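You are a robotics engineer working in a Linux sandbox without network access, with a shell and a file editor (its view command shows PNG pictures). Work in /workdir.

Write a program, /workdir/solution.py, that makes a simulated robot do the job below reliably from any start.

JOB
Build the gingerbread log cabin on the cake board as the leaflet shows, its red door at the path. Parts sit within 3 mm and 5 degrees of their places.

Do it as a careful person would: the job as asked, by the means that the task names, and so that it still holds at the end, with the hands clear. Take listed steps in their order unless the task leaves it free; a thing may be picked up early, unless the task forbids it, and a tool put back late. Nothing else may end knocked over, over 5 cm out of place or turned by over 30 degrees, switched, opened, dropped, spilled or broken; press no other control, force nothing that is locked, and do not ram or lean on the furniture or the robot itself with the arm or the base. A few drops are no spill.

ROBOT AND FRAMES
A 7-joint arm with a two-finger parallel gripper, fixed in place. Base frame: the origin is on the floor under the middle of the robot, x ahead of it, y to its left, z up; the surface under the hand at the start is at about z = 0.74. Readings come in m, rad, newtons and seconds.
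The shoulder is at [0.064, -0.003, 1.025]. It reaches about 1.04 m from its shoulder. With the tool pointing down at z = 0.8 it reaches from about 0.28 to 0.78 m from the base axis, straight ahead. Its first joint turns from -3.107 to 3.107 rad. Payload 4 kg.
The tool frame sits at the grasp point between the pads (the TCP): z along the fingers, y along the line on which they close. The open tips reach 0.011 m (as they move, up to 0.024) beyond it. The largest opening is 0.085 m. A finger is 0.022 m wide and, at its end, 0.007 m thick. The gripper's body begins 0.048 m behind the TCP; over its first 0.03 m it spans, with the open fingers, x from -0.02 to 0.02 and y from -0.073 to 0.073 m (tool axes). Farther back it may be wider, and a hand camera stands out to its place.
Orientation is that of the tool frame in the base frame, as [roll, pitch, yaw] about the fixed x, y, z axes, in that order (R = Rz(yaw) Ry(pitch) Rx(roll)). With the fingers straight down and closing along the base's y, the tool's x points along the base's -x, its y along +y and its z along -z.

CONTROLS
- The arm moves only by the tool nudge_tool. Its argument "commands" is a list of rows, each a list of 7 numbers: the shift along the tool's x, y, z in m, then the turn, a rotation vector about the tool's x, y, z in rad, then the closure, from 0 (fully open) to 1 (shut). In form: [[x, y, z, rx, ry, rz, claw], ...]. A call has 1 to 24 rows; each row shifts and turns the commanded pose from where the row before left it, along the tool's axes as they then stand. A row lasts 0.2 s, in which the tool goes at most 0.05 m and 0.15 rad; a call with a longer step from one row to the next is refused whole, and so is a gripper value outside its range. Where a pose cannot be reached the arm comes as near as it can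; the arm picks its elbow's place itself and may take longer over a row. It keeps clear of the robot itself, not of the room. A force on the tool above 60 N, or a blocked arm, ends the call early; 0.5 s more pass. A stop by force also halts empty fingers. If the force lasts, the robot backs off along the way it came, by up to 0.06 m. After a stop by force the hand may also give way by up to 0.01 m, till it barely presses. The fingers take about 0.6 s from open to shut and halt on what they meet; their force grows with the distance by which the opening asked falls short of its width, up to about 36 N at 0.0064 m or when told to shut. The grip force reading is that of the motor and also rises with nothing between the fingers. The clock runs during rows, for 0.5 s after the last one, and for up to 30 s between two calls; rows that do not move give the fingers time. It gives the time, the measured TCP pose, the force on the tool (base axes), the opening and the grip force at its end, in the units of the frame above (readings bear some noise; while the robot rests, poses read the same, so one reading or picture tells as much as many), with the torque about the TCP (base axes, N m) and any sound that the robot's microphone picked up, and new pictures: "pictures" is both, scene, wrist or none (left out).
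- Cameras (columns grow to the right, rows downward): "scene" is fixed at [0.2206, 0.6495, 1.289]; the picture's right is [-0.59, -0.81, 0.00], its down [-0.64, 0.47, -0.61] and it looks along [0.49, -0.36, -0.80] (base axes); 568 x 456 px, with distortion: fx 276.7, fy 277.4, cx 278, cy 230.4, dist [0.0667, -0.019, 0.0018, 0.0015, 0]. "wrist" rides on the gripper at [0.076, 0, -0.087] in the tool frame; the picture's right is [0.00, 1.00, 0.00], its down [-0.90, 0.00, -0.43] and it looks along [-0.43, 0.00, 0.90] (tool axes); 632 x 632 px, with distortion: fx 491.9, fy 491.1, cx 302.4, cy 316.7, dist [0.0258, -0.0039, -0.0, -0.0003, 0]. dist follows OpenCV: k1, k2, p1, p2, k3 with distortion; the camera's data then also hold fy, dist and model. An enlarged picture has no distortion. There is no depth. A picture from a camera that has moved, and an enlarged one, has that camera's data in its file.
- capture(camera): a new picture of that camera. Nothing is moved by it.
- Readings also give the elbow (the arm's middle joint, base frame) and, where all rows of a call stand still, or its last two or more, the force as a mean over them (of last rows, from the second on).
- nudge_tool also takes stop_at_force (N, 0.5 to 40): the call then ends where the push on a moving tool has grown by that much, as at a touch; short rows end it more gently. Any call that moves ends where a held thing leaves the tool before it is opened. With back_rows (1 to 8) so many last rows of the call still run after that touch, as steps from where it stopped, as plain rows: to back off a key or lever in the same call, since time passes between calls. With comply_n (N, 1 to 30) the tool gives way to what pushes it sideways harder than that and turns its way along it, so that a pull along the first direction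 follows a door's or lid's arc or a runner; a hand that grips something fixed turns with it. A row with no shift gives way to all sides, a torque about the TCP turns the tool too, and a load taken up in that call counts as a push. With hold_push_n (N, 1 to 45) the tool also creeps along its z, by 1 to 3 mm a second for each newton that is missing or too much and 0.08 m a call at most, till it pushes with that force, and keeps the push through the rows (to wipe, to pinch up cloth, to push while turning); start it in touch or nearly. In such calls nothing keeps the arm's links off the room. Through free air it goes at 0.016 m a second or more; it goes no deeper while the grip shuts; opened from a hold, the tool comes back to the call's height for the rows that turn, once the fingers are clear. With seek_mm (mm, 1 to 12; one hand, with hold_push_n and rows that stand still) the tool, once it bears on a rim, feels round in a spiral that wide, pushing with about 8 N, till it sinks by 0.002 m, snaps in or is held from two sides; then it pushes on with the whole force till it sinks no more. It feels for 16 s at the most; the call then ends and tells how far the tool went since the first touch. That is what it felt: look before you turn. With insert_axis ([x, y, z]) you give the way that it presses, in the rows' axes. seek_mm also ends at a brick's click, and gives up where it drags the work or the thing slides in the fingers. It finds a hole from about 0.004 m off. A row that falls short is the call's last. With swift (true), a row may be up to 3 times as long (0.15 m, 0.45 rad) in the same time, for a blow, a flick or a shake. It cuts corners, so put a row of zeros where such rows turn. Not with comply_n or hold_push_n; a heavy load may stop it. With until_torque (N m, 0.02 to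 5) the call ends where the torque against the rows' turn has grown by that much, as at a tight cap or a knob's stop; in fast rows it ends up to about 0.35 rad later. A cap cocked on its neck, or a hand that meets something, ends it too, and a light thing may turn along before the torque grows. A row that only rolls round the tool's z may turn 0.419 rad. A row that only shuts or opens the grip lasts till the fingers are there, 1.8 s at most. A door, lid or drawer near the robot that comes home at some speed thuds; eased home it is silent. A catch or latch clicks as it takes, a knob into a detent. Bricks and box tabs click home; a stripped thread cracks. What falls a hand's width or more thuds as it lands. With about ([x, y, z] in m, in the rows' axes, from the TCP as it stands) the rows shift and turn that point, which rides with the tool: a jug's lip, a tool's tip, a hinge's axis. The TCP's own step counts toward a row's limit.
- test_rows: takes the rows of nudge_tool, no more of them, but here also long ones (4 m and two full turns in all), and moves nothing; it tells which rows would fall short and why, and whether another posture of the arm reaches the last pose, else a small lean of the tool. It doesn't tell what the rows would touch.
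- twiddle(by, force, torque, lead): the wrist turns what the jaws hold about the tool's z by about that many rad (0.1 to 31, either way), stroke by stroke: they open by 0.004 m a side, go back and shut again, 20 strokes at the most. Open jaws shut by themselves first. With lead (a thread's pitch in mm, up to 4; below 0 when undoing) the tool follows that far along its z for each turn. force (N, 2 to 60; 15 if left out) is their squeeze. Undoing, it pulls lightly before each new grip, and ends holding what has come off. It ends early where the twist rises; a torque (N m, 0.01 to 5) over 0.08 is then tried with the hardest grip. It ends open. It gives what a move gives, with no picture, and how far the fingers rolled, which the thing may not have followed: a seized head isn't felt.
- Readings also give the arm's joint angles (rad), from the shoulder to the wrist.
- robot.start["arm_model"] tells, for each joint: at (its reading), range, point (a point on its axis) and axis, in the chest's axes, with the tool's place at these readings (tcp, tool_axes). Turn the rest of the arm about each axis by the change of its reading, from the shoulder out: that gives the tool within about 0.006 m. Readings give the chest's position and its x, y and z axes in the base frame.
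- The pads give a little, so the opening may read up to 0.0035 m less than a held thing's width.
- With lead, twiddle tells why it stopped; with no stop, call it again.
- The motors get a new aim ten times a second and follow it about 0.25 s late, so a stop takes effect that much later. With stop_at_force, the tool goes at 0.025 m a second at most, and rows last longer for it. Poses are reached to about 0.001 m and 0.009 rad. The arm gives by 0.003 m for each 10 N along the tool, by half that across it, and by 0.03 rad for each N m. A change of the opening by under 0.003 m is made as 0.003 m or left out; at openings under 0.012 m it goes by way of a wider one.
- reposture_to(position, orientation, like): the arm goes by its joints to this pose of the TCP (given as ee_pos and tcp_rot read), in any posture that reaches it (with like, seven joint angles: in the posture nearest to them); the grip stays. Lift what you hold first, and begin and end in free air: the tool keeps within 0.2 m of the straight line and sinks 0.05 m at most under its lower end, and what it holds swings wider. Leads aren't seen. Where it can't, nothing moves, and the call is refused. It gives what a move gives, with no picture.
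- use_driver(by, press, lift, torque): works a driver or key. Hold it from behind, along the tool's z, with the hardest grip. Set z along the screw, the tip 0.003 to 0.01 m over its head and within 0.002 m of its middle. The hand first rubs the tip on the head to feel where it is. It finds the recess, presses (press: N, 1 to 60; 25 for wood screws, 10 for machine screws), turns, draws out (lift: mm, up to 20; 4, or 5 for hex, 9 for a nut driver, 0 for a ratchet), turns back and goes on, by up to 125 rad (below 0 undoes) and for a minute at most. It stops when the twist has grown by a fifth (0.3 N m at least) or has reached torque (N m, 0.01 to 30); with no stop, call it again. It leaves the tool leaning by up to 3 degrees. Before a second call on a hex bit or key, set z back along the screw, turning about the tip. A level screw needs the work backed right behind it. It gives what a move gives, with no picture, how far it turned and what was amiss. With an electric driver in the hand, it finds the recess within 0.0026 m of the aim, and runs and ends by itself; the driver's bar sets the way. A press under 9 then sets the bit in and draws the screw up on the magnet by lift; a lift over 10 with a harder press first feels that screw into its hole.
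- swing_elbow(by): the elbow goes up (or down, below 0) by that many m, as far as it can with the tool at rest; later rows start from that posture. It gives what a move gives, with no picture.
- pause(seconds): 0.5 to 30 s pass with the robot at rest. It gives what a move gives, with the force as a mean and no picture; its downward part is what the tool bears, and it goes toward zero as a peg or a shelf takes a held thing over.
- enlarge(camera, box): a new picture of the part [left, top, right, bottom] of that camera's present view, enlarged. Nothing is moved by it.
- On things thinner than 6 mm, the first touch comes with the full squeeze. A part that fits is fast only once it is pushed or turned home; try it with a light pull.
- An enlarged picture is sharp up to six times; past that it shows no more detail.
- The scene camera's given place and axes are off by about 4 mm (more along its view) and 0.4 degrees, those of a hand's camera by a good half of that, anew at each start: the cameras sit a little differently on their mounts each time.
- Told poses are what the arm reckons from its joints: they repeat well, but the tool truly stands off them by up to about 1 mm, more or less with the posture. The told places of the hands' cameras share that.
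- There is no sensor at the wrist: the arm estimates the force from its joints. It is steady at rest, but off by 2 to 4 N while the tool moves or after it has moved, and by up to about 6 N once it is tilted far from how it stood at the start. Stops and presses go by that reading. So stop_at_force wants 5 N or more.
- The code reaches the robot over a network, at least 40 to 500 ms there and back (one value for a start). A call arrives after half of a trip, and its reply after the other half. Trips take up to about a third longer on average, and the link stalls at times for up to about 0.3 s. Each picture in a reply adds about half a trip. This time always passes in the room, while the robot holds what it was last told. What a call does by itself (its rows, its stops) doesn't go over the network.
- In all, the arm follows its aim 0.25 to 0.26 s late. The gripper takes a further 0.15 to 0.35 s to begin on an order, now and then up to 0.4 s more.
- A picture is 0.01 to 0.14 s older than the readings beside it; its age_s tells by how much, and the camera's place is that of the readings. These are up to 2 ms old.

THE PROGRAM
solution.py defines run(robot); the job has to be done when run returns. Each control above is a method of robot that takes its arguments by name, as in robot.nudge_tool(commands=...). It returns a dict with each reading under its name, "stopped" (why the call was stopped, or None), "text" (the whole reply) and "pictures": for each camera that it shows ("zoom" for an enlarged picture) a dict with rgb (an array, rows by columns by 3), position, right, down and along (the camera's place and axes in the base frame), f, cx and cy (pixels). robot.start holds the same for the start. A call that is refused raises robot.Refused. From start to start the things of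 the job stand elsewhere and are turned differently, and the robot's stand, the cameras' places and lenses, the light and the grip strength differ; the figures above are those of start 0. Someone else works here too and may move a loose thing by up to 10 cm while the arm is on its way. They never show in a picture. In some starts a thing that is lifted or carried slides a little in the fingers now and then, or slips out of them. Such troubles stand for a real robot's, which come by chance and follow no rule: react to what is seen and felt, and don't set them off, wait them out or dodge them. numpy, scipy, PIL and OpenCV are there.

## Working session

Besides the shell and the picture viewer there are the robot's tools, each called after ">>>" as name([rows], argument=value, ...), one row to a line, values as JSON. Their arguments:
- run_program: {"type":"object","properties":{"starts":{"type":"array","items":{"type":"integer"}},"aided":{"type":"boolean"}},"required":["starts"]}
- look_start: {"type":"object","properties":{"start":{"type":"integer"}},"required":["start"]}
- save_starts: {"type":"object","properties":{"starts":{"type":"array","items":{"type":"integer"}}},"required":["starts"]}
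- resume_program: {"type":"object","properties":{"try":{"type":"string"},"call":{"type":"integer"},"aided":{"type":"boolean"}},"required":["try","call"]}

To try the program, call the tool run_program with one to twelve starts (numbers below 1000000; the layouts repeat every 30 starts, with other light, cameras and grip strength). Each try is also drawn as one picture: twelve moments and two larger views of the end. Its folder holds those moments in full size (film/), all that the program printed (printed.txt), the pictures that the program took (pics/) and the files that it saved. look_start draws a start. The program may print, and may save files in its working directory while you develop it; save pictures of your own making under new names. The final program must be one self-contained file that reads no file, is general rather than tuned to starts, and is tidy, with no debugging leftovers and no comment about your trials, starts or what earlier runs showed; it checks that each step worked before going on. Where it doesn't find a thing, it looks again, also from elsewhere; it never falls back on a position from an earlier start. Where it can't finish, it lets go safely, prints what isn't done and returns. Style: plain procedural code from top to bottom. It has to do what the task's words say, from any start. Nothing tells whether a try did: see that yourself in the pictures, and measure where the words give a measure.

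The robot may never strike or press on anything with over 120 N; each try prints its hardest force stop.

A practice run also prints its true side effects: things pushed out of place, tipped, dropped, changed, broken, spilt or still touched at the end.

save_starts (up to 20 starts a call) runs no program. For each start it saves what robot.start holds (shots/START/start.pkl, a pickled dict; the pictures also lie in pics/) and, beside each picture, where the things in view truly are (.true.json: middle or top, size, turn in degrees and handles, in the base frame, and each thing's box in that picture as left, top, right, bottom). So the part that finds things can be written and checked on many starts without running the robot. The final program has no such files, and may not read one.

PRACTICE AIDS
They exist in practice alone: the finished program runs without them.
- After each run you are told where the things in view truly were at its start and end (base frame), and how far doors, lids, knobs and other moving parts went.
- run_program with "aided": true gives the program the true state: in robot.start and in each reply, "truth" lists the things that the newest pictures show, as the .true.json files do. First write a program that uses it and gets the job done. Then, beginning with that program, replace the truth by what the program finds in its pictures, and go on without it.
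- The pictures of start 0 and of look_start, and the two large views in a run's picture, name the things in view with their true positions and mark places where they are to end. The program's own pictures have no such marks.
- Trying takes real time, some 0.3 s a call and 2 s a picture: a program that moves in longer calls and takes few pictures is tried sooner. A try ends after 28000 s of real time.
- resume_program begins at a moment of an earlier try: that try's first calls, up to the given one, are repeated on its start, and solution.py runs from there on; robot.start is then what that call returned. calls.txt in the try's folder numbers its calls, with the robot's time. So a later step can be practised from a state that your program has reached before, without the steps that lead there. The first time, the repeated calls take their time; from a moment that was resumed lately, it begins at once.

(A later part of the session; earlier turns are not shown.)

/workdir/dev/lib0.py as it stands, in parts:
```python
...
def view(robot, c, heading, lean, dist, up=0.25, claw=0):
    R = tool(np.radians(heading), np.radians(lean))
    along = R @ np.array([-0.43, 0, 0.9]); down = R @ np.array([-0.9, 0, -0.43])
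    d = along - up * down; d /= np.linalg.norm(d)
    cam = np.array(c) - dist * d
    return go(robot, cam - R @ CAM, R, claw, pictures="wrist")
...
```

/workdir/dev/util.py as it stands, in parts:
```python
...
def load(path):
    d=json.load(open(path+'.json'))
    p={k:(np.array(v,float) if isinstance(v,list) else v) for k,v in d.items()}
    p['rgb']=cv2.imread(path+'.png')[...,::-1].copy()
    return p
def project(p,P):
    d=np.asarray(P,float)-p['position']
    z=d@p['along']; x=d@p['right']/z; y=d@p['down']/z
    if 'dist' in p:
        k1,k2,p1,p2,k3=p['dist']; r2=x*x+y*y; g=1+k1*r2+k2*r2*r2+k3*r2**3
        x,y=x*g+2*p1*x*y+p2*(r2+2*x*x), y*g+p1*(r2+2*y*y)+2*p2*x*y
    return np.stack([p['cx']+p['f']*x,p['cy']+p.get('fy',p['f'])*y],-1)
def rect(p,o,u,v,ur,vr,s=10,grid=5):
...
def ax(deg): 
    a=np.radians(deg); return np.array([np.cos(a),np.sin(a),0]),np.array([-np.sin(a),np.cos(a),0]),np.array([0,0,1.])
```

View /workdir/dev/a.png

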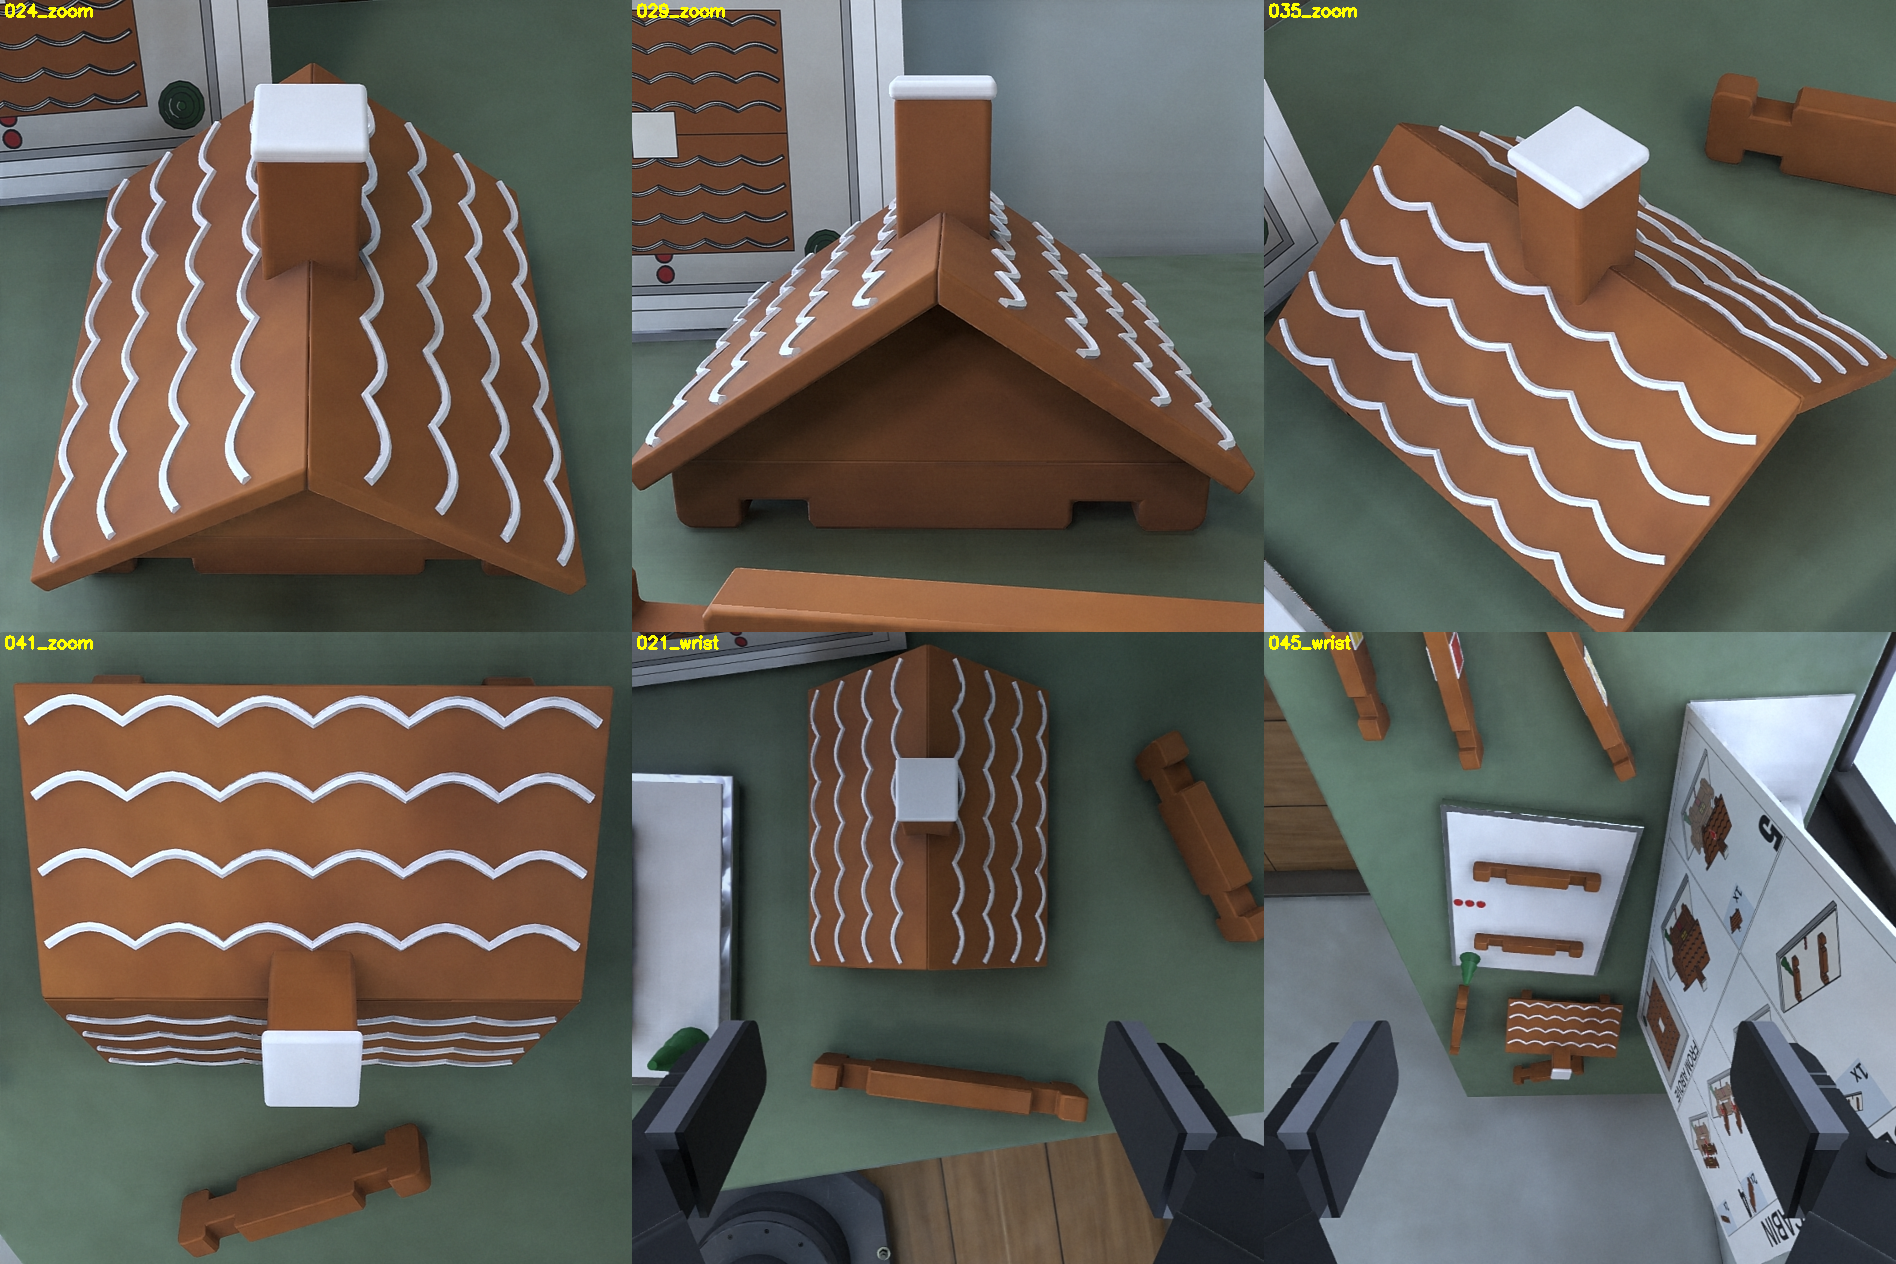

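```bash
cd /workdir/dev; cat > core0.py <<'EOF'
import itertools
import cv2
import numpy as np
from scipy.spatial.transform import Rotation

MM = 0.001
def frame(xyz=(0, 0, 0), turn=(0, 0, 0)):
    T = np.eye(4)
    T[:3, :3] = Rotation.from_rotvec(turn).as_matrix()
    T[:3, 3] = xyz
    return T
inv = np.linalg.inv
def moved(T, points):
    return points @ T[:3, :3].T + T[:3, 3]
def box(x0, x1, y0, y1, z0, z1):
    return MM * np.array(list(itertools.product((x0, x1), (y0, y1), (z0, z1))), float)

def log_block(x0, x1, z0, z1, cut0, cut1, bevel=0.5):
    pts = []
    for z, s in ((z0, 1), (z1, -1)):
        for y, dz in ((6.5 - bevel, 0), (6.5, bevel)):
            for x, cut, d in ((x0, cut0, 1), (x1, cut1, -1)):
                for side in (-1, 1):
                    pts += [(x + d * cut, side * y, z + s * dz), (x + d * dz, side * y, z + s * max(cut, dz))]
    return MM * np.unique(np.array(pts, float), axis=0)

def log_shape(half, low=-14, high=14, bevel=0.5, end=2.0):
    a, b = half - 22 - 7.3, half - 22 + 7.3
    return [log_block(-a, a, low, high, 1.5, 1.5,bevel), log_block(b, half, low, high, 1.5, end,bevel), log_block(-half, -b, low, high, end, 1.5,bevel),
            log_block(1 - half, half - 1, max(low, -7), min(high, 7), 0, 0,bevel)]

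def make_view(pic):
    K = np.array([[pic["f"], 0, pic["cx"]], [0, pic.get("fy", pic["f"]), pic["cy"]], [0, 0, 1]])
    rgb = pic["rgb"]
    if 'dist' in pic: rgb = cv2.undistort(rgb, K, np.array(pic["dist"], float))
    rgb = rgb.astype(np.float32)
    r, g, b = np.log(cv2.GaussianBlur(rgb, (0, 0), 0.8) + 3).transpose(2, 0, 1)
    told = np.eye(4)
    told[:3, :3] = Rotation.from_matrix(np.column_stack([pic["right"], pic["down"], pic["along"]])).as_matrix()
    told[:3, 3] = pic["position"]
    hidden = np.zeros(r.shape, np.uint8)
    if 'dist' in pic:
        hidden[380:, :145] = 1; hidden[380:, 455:] = 1
    hidden[:3] = hidden[-3:] = 1; hidden[:, :3] = hidden[:, -3:] = 1
    return {"K": K, "rgb": rgb, "red": r - g, "green": g - (r + b) / 2, "told": told, "cam": told, "hidden": hidden}

def project(view, points, cam=None):
    p = moved(inv(view["cam"] if cam is None else cam), points)
    return p[..., :2] / np.maximum(p[..., 2:], 0.005) * np.diag(view["K"])[:2] + view["K"][:2, 2]

def sample(image, uv, linear=True):
    uv = uv.astype(np.float32)
    return cv2.remap(image, uv[..., 0], uv[..., 1], cv2.INTER_LINEAR if linear else cv2.INTER_NEAREST, borderMode=cv2.BORDER_REPLICATE)

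def silhouette(view, solids):
    mask = np.zeros(view["red"].shape, np.uint8)
    for s in solids:
        cv2.fillConvexPoly(mask, cv2.convexHull(np.round(project(view, s) * 8).astype(np.int32)), 1, shift=3)
    return mask

def outline(view, solids, others=(), step=3):
    """index pairs + weights"""
    out = []
    for k, s in enumerate(solids):
        uv = project(view, s)
        i = cv2.convexHull(uv.astype(np.float32), returnPoints=False)[:, 0]
        j = np.roll(i, -1)
        d = uv[j] - uv[i]; L = np.linalg.norm(d, axis=1)
        n = np.round(L / step).astype(int)
        for a, b, m, dd, l in zip(i, j, n, d, L):
            for t in (np.arange(m) + 0.5) / max(m, 1):
                out.append((k, a, b, t, dd[1] / l, -dd[0] / l))
    out = np.array(out)
    idx = out[:, :3].astype(int); t = out[:, 3:4]; normal = out[:, 4:]
    off = np.cumsum([0] + [len(s) for s in solids])
    ia, ib = off[idx[:, 0]] + idx[:, 1], off[idx[:, 0]] + idx[:, 2]
    V = np.vstack(solids)
    P = V[ia] * (1 - t) + V[ib] * t
    uv = project(view, P)
    blocked = silhouette(view, list(solids) + list(others)) | view["hidden"]
    keep = ~sample(blocked, uv[:, None] + normal[:, None] * np.array([2, 4, 6])[:, None], False).any(1)
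    keep &= ~sample(view["hidden"], uv[:, None] - normal[:, None] * np.array([0, 4])[:, None], False).any(1)
    return ia[keep], ib[keep], t[keep], normal[keep], uv[keep]

def edges(view, uv, normal, reach, level=0.25):
    steps = np.arange(-reach - 3, reach + 4)
    line = uv[:, None] + normal[:, None] * steps[:, None]
    b = sample(view["red"], line) > level
    cross = b[:, :-5] & b[:, 1:-4] & b[:, 2:-3] & ~b[:, 3:-2] & ~b[:, 4:-1] & ~b[:, 5:]
    at = steps[2:-3] + 0.5
    best = np.argmin(np.abs(at) + 1000 * ~cross, axis=1)
    found = cross[np.arange(len(uv)), best]
    off = at[best]
    fine = np.arange(-3, 3.1, 0.5)
    for _ in range(2):
        c = sample(view["rgb"], uv[:, None] + normal[:, None] * (off[:, None] + fine)[..., None])
        span = c[:, :2].mean(1) - c[:, -2:].mean(1)
        share = np.einsum("ntc,nc->nt", c - c[:, -2:].mean(1)[:, None], span) / (np.sum(span ** 2, 1)[:, None] + 1)
        off = off + np.clip(0.5 * np.clip(share, 0, 1)[:, 2:-2].sum(1) - 2.25, -1.5, 1.5)
    return off, found

def gn(views, solids_fn, x0, sigma, reaches=(20, 12, 6, 3, 3, 3), others=(), mount_at=None, verbose=False):
    """generic: x -> list of world solids; mount_at index of 6 mount params"""
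    x = np.array(x0, float); sigma = np.array(sigma, float); x00 = x.copy()
    cam = lambda v, x: v["told"] @ frame(x[mount_at:mount_at + 3], x[mount_at + 3:mount_at + 6]) if mount_at is not None else v["cam"]
    for reach in reaches:
        data = []
        for v in views:
            v["cam"] = cam(v, x)
            ia, ib, t, n, uv = outline(v, solids_fn(x), others)
            off, ok = edges(v, uv, n, reach)
            data.append((v, ia[ok], ib[ok], t[ok], n[ok], (uv + n * off[:, None])[ok], len(ok)))
        def res(x):
            V = np.vstack(solids_fn(x))
            return [np.sum((project(v, V[ia] * (1 - t) + V[ib] * t, cam(v, x)) - e) * n, 1) for v, ia, ib, t, n, e, _ in data]
        for _ in range(3):
            r = np.concatenate(res(x))
            J = np.stack([(np.concatenate(res(x + 1e-3 * sigma[k] * np.eye(len(x))[k])) - r) / 1e-3 for k in range(len(x))], 1)
            w = 1 / (1 + (r / (reach / 5)) ** 2) / 1.5 ** 2
            x += sigma * np.linalg.solve(J.T @ (J * w[:, None]) + np.eye(len(x)), -J.T @ (w * r) - (x - x00) / sigma)
    if verbose:
        print([f"{len(r)}/{d[-1]} {np.median(r):.2f} {np.median(abs(r)):.2f}" for r, d in zip(res(x), data)])
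    for v in views: v["cam"] = cam(v, x)
    return x

def draw(v, solids, others=()):
    im = v["rgb"][..., ::-1].astype(np.uint8).copy()
    ia, ib, t, n, uv = outline(v, solids, others)
    off, ok = edges(v, uv, n, 3)
    for q, o, k in zip(uv, off, ok):
        cv2.circle(im, tuple(np.round(q * 8).astype(int)), 6, (0, 255, 0) if k and abs(o) < 1 else (0, 0, 255), -1, shift=3)
    return im
EOF
cat > t3.py <<'EOF'
from util import load
from core0 import *
np.set_printoptions(precision=2,suppress=True,linewidth=150)
V=[make_view(load(f'../runs/006_start0/pics/{k:03d}_wrist')) for k in (3,6,9,11,14,17)]
def sills(x):
    B=frame(x[:3],(0,0,x[3]))
    d=x[10:]*1000 if len(x)>10 else np.zeros(4)
    return [moved(B@frame((s*(0.05+d[0]*MM),0,0.014),(0,0,np.pi/2)),p) for s in (-1,1) for p in log_shape(58+d[1],-14,d[2],0.5+d[3])[:3]+[log_block(-57,57,-14,-7+d[2],0,0)]]
x0=[0.574,0.313,0.75,np.radians(-55)]+[0]*6
x=gn(V,sills,x0,[.01,.01,.01,.05]+[.003]*3+[.005]*3,mount_at=4,verbose=True)
print(x[:3]*1000,np.degrees(x[3]),x[4:]*1000)
x=gn(V,sills,list(x)+[0]*4,[.01,.01,.01,.05]+[.003]*3+[.005]*3+[0.001]*4,reaches=(3,3,3),mount_at=4,verbose=True)
print(x[:3]*1000,np.degrees(x[3]),x[4:]*1000)
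np.save('mount0.npy',x[4:10])
ims=[draw(v,sills(x)) for v in V]
cv2.imwrite('a.png',np.vstack([np.hstack(ims[:3]),np.hstack(ims[3:])]))
for v in V:
    y=gn([v],sills,x[:4],[.01,.01,.01,.05],reaches=(3,3),verbose=True); print((y-x[:4])*1000)
EOF
time python3 t3.py
```

```text
['569/569 0.24 0.31', '581/581 0.28 0.29', '503/503 0.22 0.25', '536/536 0.33 0.36', '579/579 0.28 0.28', '565/565 0.25 0.30']
[571.88 313.23 752.23] -54.526447308881615 [ 0.45  1.05 -2.68 -1.64 -1.04 -0.03]
['567/567 0.04 0.23', '577/577 -0.02 0.16', '505/505 0.02 0.20', '540/540 0.03 0.20', '575/575 -0.00 0.15', '566/566 0.04 0.18']
[571.79 313.18 752.68] -54.56460210284094 [ 0.57  0.88 -2.93 -2.67 -1.64  0.54  0.05 -0.12 -0.63  0.19]
['569/569 0.29 0.35']
[-0.04 -0.   -0.4  -0.15]
['580/580 0.27 0.28']
[ 0.06  0.02 -0.21  0.15]
['507/507 0.22 0.23']
[-0.24 -0.19 -0.45  0.27]
['534/534 0.31 0.34']
[ 0.19  0.03 -0.35  0.21]
['581/581 0.27 0.29']
[ 0.28  0.18 -0.15 -0.11]
['565/565 0.25 0.30']
[ 0.12  0.05 -0.19 -0.54]
real	0m1.198s
user	0m1.328s
sys	0m0.075s
```

View /workdir/dev/a.png

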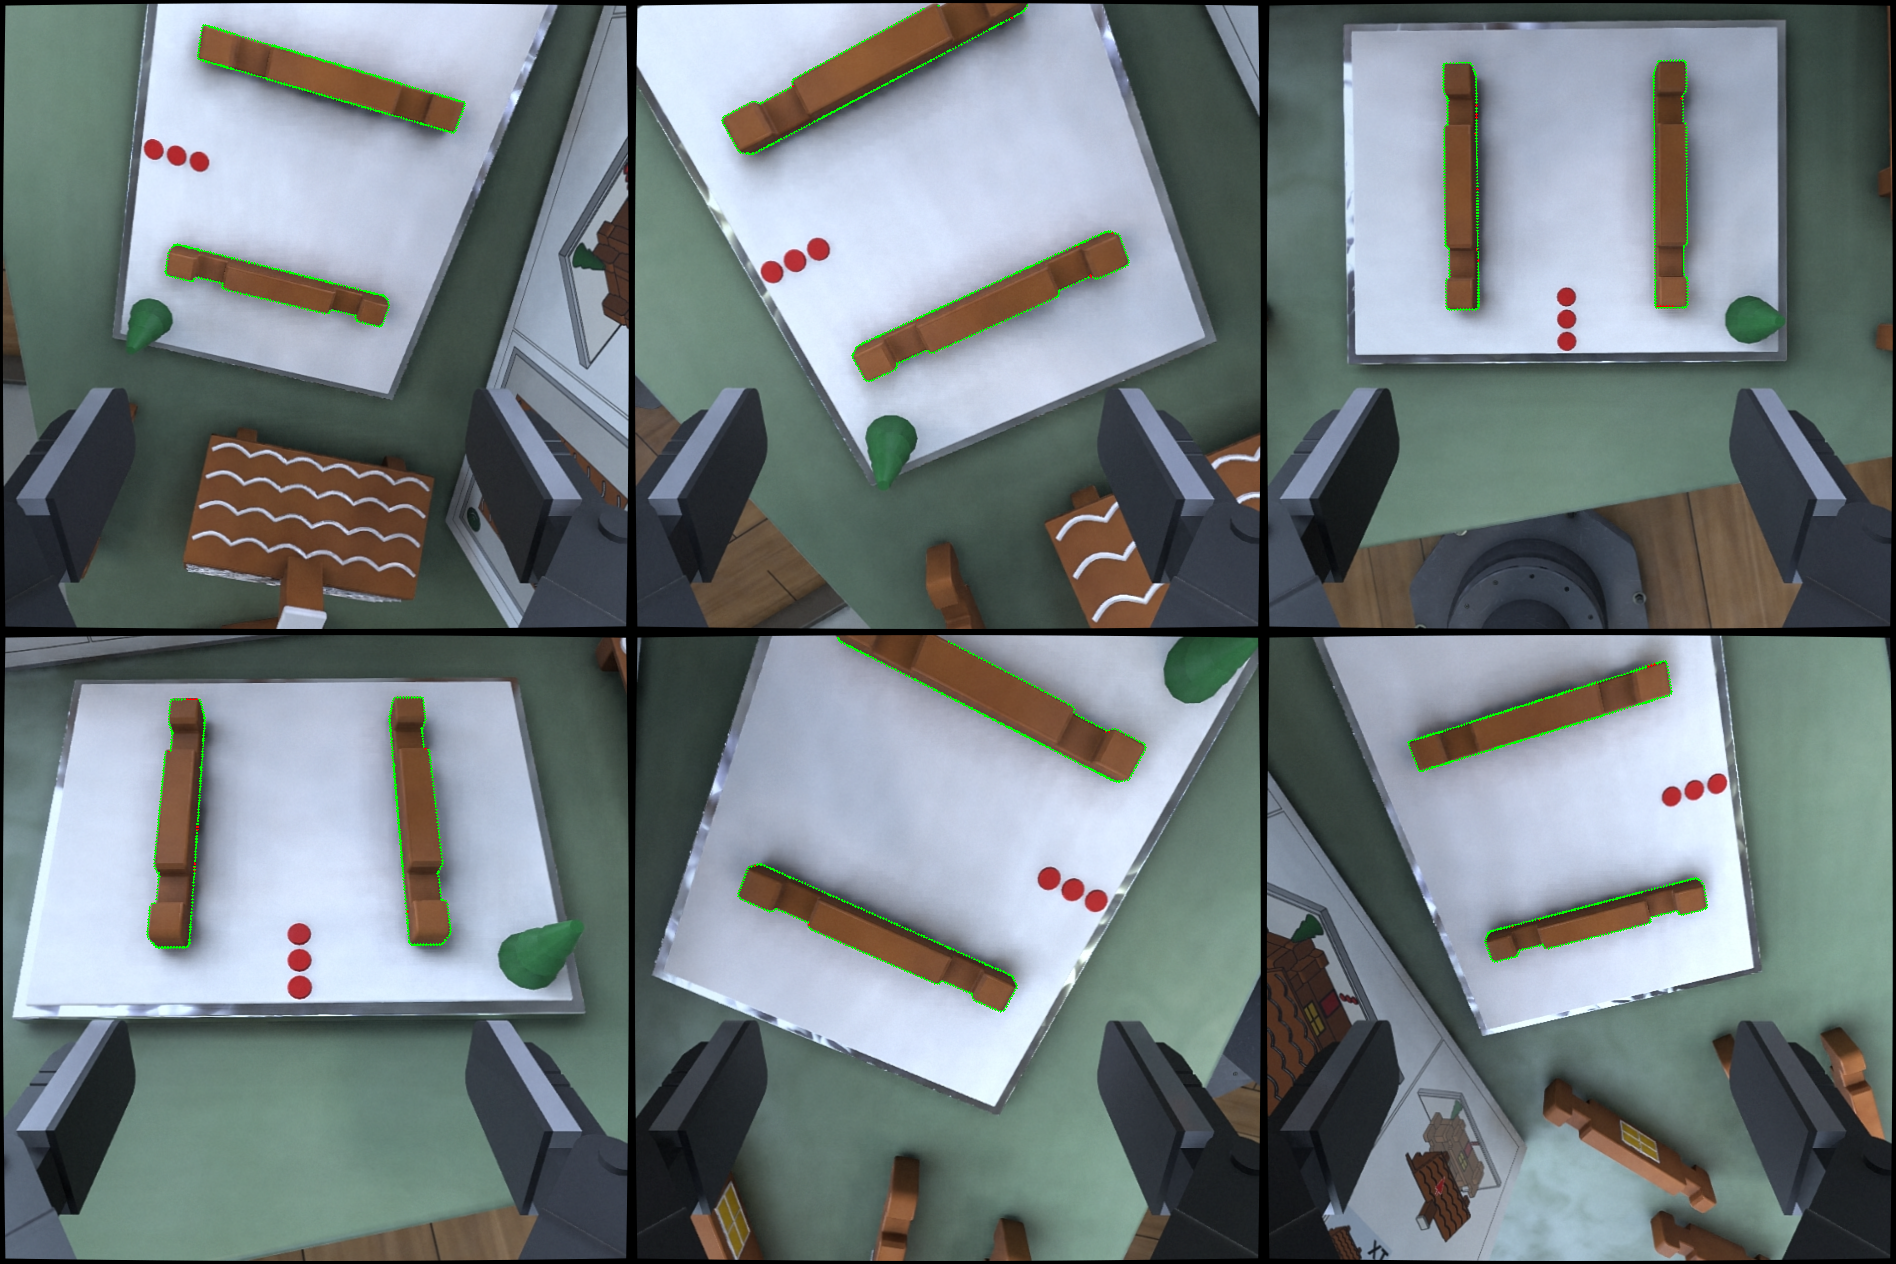

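```bash
cd /workdir/dev; cat > t4.py <<'EOF'
from util import load
from core0 import *
np.set_printoptions(precision=2,suppress=True,linewidth=150)
m=np.load('mount0.npy'); M=frame(m[:3],m[3:])
def V_(p):
    v=make_view(load(p)); v['cam']=v['told']@M; return v
P='../runs/006_start0/pics/'
V=[V_(P+n) for n in ('021_wrist','023_wrist','028_wrist','033_wrist','040_wrist','003_wrist')]+[V_('../runs/004_start0/pics/'+n) for n in('022_wrist','026_wrist')]
def roof(x):
    B=frame(x[:3],(0,0,x[3]))
    hx,ridge,ey,ez,ly,lz,cw,ch=x[4:12]*1000
    slabs=[MM*np.array([(sx*hx,s*y,z) for sx in(-1,1) for y,z in ((0,ridge),(ey,ez),(ly,lz),(0,ridge-5))]) for s in(-1,1)]
    g=[moved(frame((s*0.05,0,0.014),(0,0,np.pi/2)),p) for s in (-1,1) for p in log_shape(58,-14,0)]
    g+=[MM*np.array([(s*50+t,y,z) for t in(-6.5,6.5) for y,z in((-57,13),(57,13),(0,ridge-3))]) for s in(-1,1)]
    return [moved(B,p) for p in slabs+g+[box(-cw,cw,-cw,cw,45,ch)]]
x0=[0.743,0.169,0.74,np.radians(37)]+list(MM*np.array([72,57,63,16,61,13,10,85]))
x=gn(V,roof,x0,[.01,.01,.0003,.05]+[.003]*8,verbose=True,reaches=(20,12,6,6,3,3,3))
print(x[:3]*1000,np.degrees(x[3]),x[4:]*1000)
ims=[draw(v,roof(x)) for v in V]
cv2.imwrite('a.png',np.vstack([np.hstack(ims[:3]),np.hstack(ims[3:6])]))
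np.save('roof0.npy',x)
import util
def cal(p):
    p=load(p); T=np.eye(4); T[:3,:3]=np.column_stack([p['right'],p['down'],p['along']]); T[:3,3]=p['position']; T=T@M
    p['right'],p['down'],p['along'],p['position']=T[:3].T; return p
X,Y,Z=util.ax(np.degrees(x[3])); o=x[:3]
a=util.rect(cal(P+'029_zoom'),o-0.072*X,Y,Z,(-70,70),(0,65),7,1)
b=util.rect(cal(P+'029_zoom'),o-0.010*X,Y,Z,(-70,70),(50,95),7,1)
c=util.rect(cal(P+'029_zoom'),o-0.0565*X,Y,Z,(-70,70),(-5,35),7,1)
X,Y,Z=util.ax(-54.56); o=np.array([571.8,313.2,752.6])*MM
d=util.rect(cal(P+'009_wrist'),o,X,Y,(-120,120),(-95,95),4,5)
L=np.vstack([a,b,c]); cv2.imwrite('b.png',np.hstack([L,np.pad(d,((0,L.shape[0]-d.shape[0]),(0,0),(0,0)))]))
# logs
V=[V_('../runs/004_start0/pics/'+n) for n in('005_wrist','011_wrist','017_wrist')]
def log(x):
    return [moved(frame(x[:3],(0,0,x[3])),p) for p in log_shape(72+x[4]*1000,-14-x[5]*1000,14+x[5]*1000,0.5+x[6]*1000,2+x[7]*1000)]
for c in ([0.326,0.429,0.754,np.radians(-45)],[0.384,0.454,0.754,np.radians(-41)]):
    x=gn(V,log,c+[0]*4,[.01,.01,.01,.05]+[.001]*4,verbose=True); print(x[:3]*1000,np.degrees(x[3]),x[4:]*1000)
EOF
time python3 t4.py
```

```text
['267/341 -0.20 1.07', '261/330 -0.31 0.82', '256/289 -0.01 0.90', '264/342 -1.02 1.30', '278/373 0.03 0.45', '256/281 0.44 0.70', '249/314 1.48 1.99', '210/263 0.01 0.54']
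[743.12 169.57 741.23] 36.45603474512802 [72.21 60.13 61.44 16.82 59.63 16.02 10.25 83.94]
['277/294 -0.01 0.25', '426/429 -0.18 2.94', '407/407 0.05 0.53']
[323.66 428.03 756.41] -45.062550944266995 [-0.39  0.01  0.39  1.13]
['208/237 0.00 0.26', '196/198 -0.15 1.55', '233/238 0.16 1.33']
[381.91 452.93 755.45] -41.625523268458394 [-0.08  0.27  0.49  0.67]
real	0m1.492s
user	0m1.502s
sys	0m0.213s
```

View /workdir/dev/a.png

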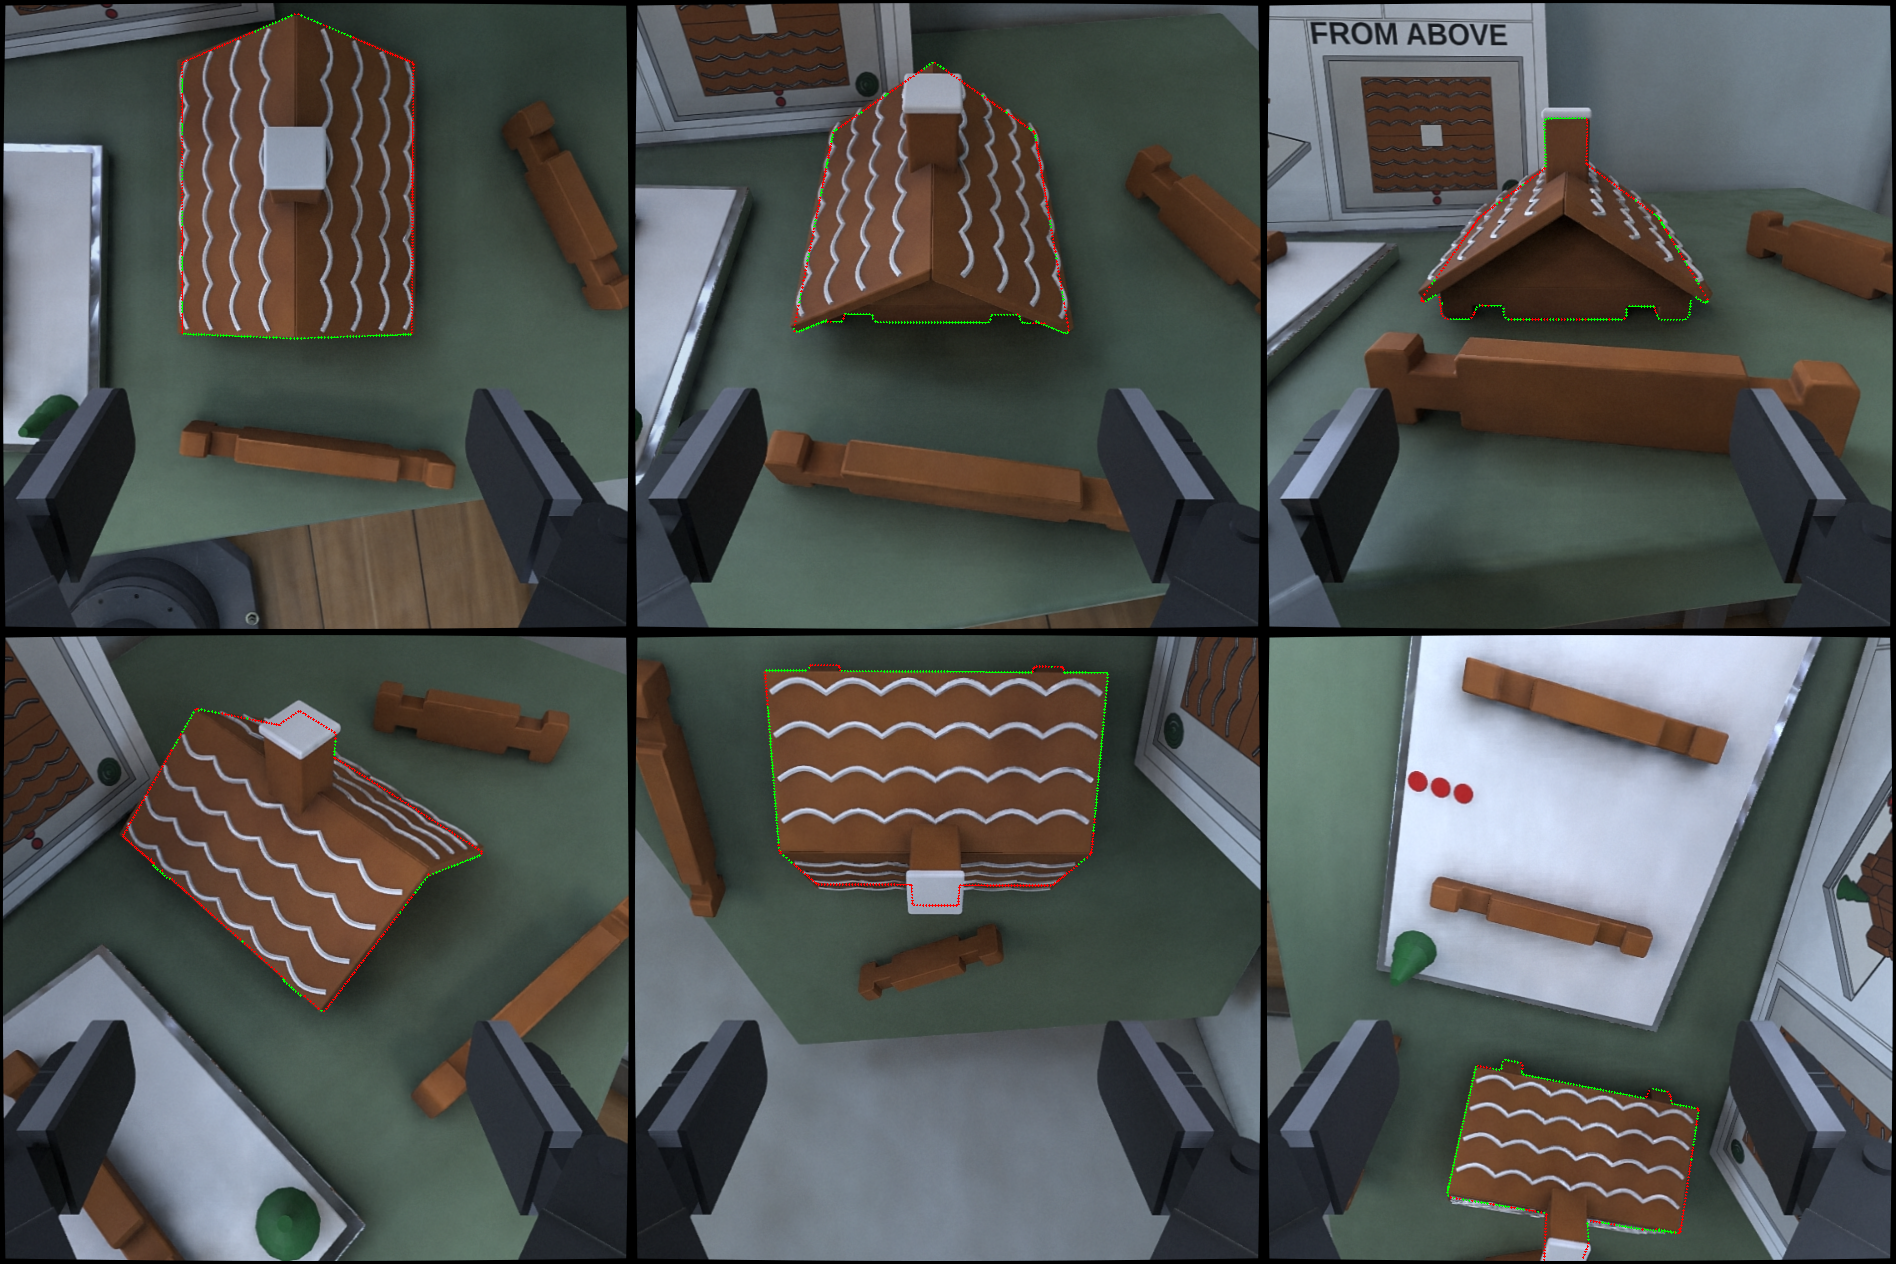

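View /workdir/dev/b.png

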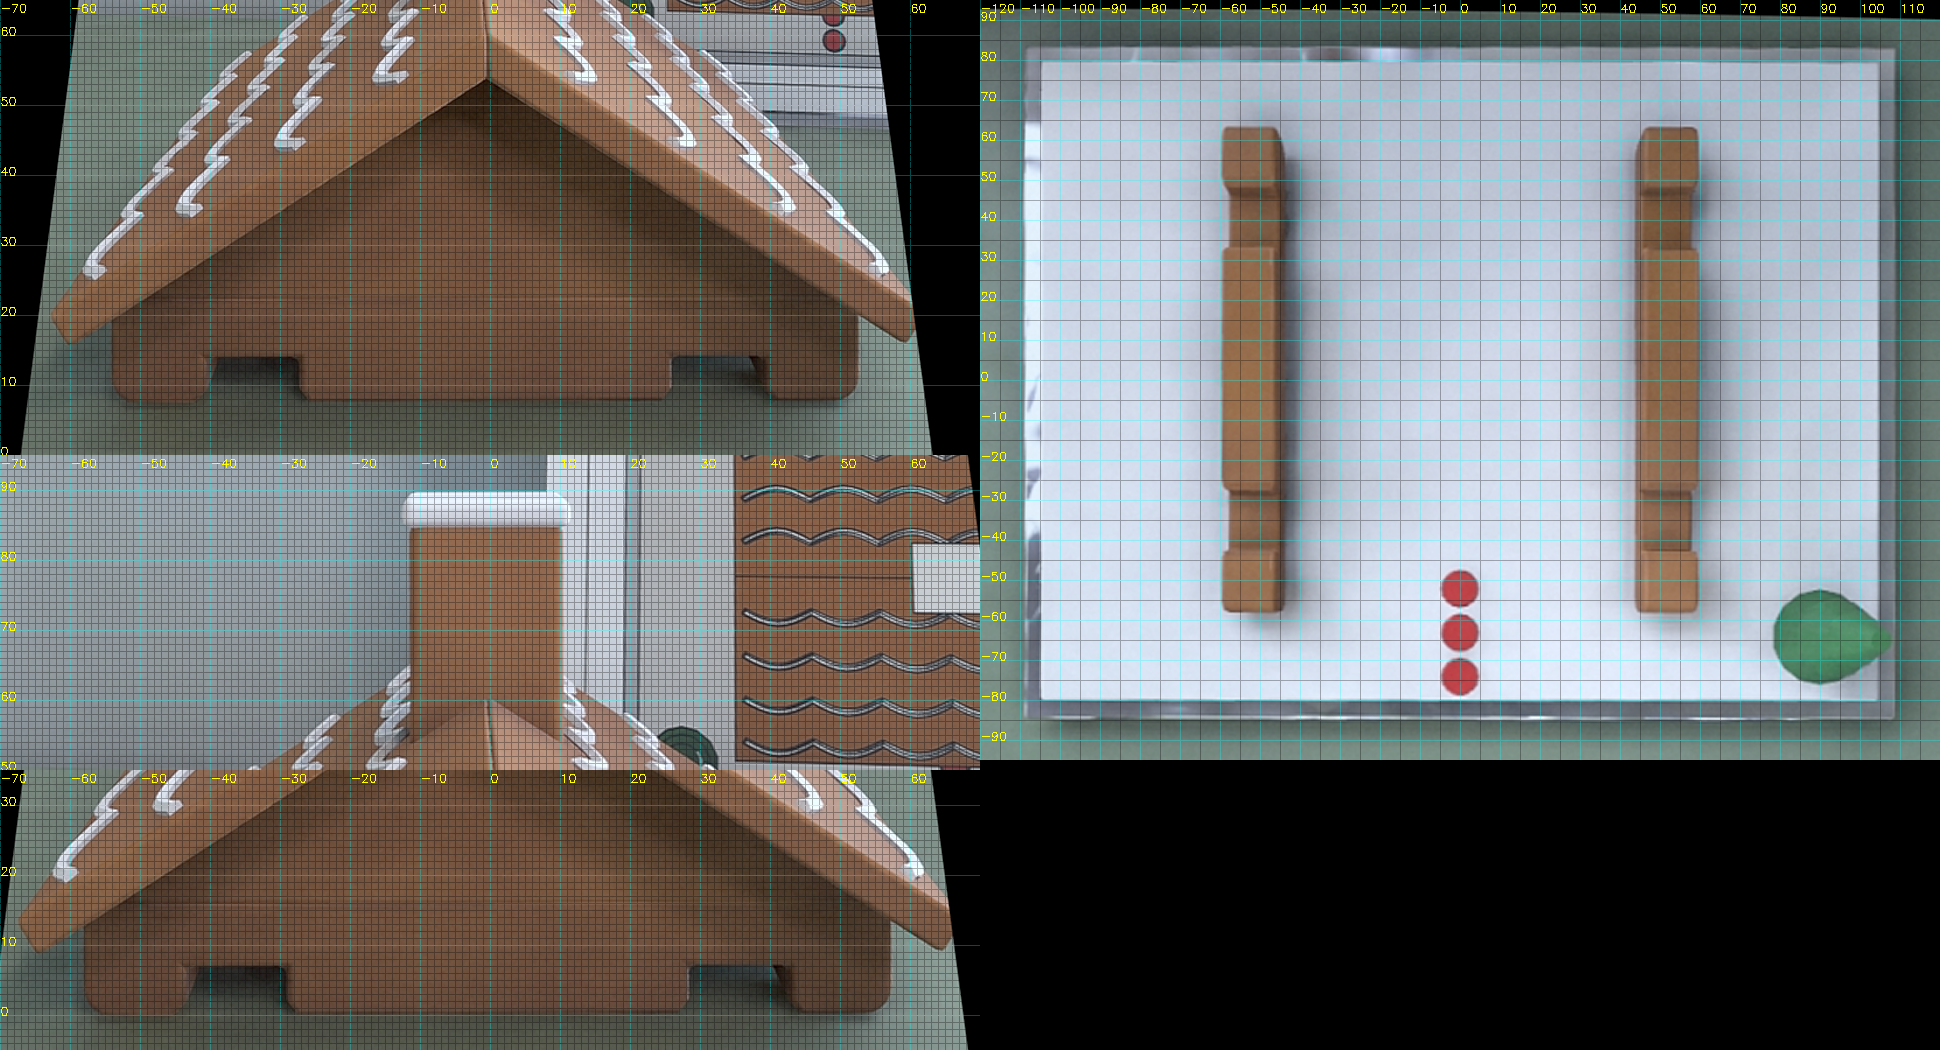

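```bash
cd /workdir/dev; cat > t5.py <<'EOF'
from util import load
import util
from core0 import *
np.set_printoptions(precision=4,suppress=True,linewidth=150)
L=frame((0.712,0.43,0.74),(0,0,np.radians(-45)))
ims=[]
for p in ('../runs/003_start0/pics/001_wrist','../runs/005_start0/pics/052_wrist','../runs/006_start0/pics/045_wrist'):
    try: v=make_view(load(p))
    except Exception as e: print(e); continue
    im=v['rgb'][...,::-1].astype(np.uint8).copy()
    for back,col in ((0.04,(0,0,255)),(0.06,(0,255,0)),(0.08,(255,0,0))):
        c=np.array([[-.21,-.0575,0],[.21,-.0575,0],[.21,-.0575+back,.296],[-.21,-.0575+back,.296]])
        P=np.vstack([np.linspace(c[i],c[(i+1)%4],50) for i in range(4)])
        cv2.polylines(im,[project(v,moved(L,P)).round().astype(np.int32)],True,col,1)
    ims.append(im)
cv2.imwrite('a.png',np.hstack(ims))
# gripper in scene zoom
P='../runs/005_start0/pics/'
def toolpose(w):
    w=load(w); T=np.eye(4); T[:3,:3]=np.column_stack([w['right'],w['down'],w['along']]); T[:3,3]=w['position']
    C=np.eye(4); C[:3,:3]=np.array([[0,1,0],[-.9034,0,-.4288],[-.4288,0,.9034]]).T; C[:3,3]=[.0767,0,-.088]
    return T@inv(C)
import glob; print(sorted(glob.glob(P+'*wrist.png')))
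T=toolpose(sorted(glob.glob(P+'*wrist.png'))[5][:-4]); print(T)
a=util.rect(load(P+'053_zoom'),T[:3,3],T[:3,0],-T[:3,2],(-90,130),(-30,230),3,10)
outs=[a]
for w,z in ((6,'056'),(7,'059'),(8,'062')):
    T=toolpose(sorted(glob.glob(P+'*wrist.png'))[w][:-4])
    outs.append(util.rect(load(P+z+'_zoom'),T[:3,3]+0.011*T[:3,0],T[:3,1],-T[:3,2],(-80,80),(-30,230),3,10))
cv2.imwrite('b.png',np.hstack(outs))
EOF
python3 t5.py
```

```text
['../runs/005_start0/pics/000_wrist.png', '../runs/005_start0/pics/002_wrist.png', '../runs/005_start0/pics/004_wrist.png', '../runs/005_start0/pics/005_wrist.png', '../runs/005_start0/pics/007_wrist.png', '../runs/005_start0/pics/052_wrist.png', '../runs/005_start0/pics/055_wrist.png', '../runs/005_start0/pics/058_wrist.png', '../runs/005_start0/pics/061_wrist.png', '../runs/005_start0/pics/064_wrist.png']
[[ 0.5902  0.8072 -0.0052  0.3978]
 [ 0.8071 -0.5903 -0.0063  0.4991]
 [-0.0082 -0.0004 -1.      1.0005]
 [ 0.      0.      0.      1.    ]]
```

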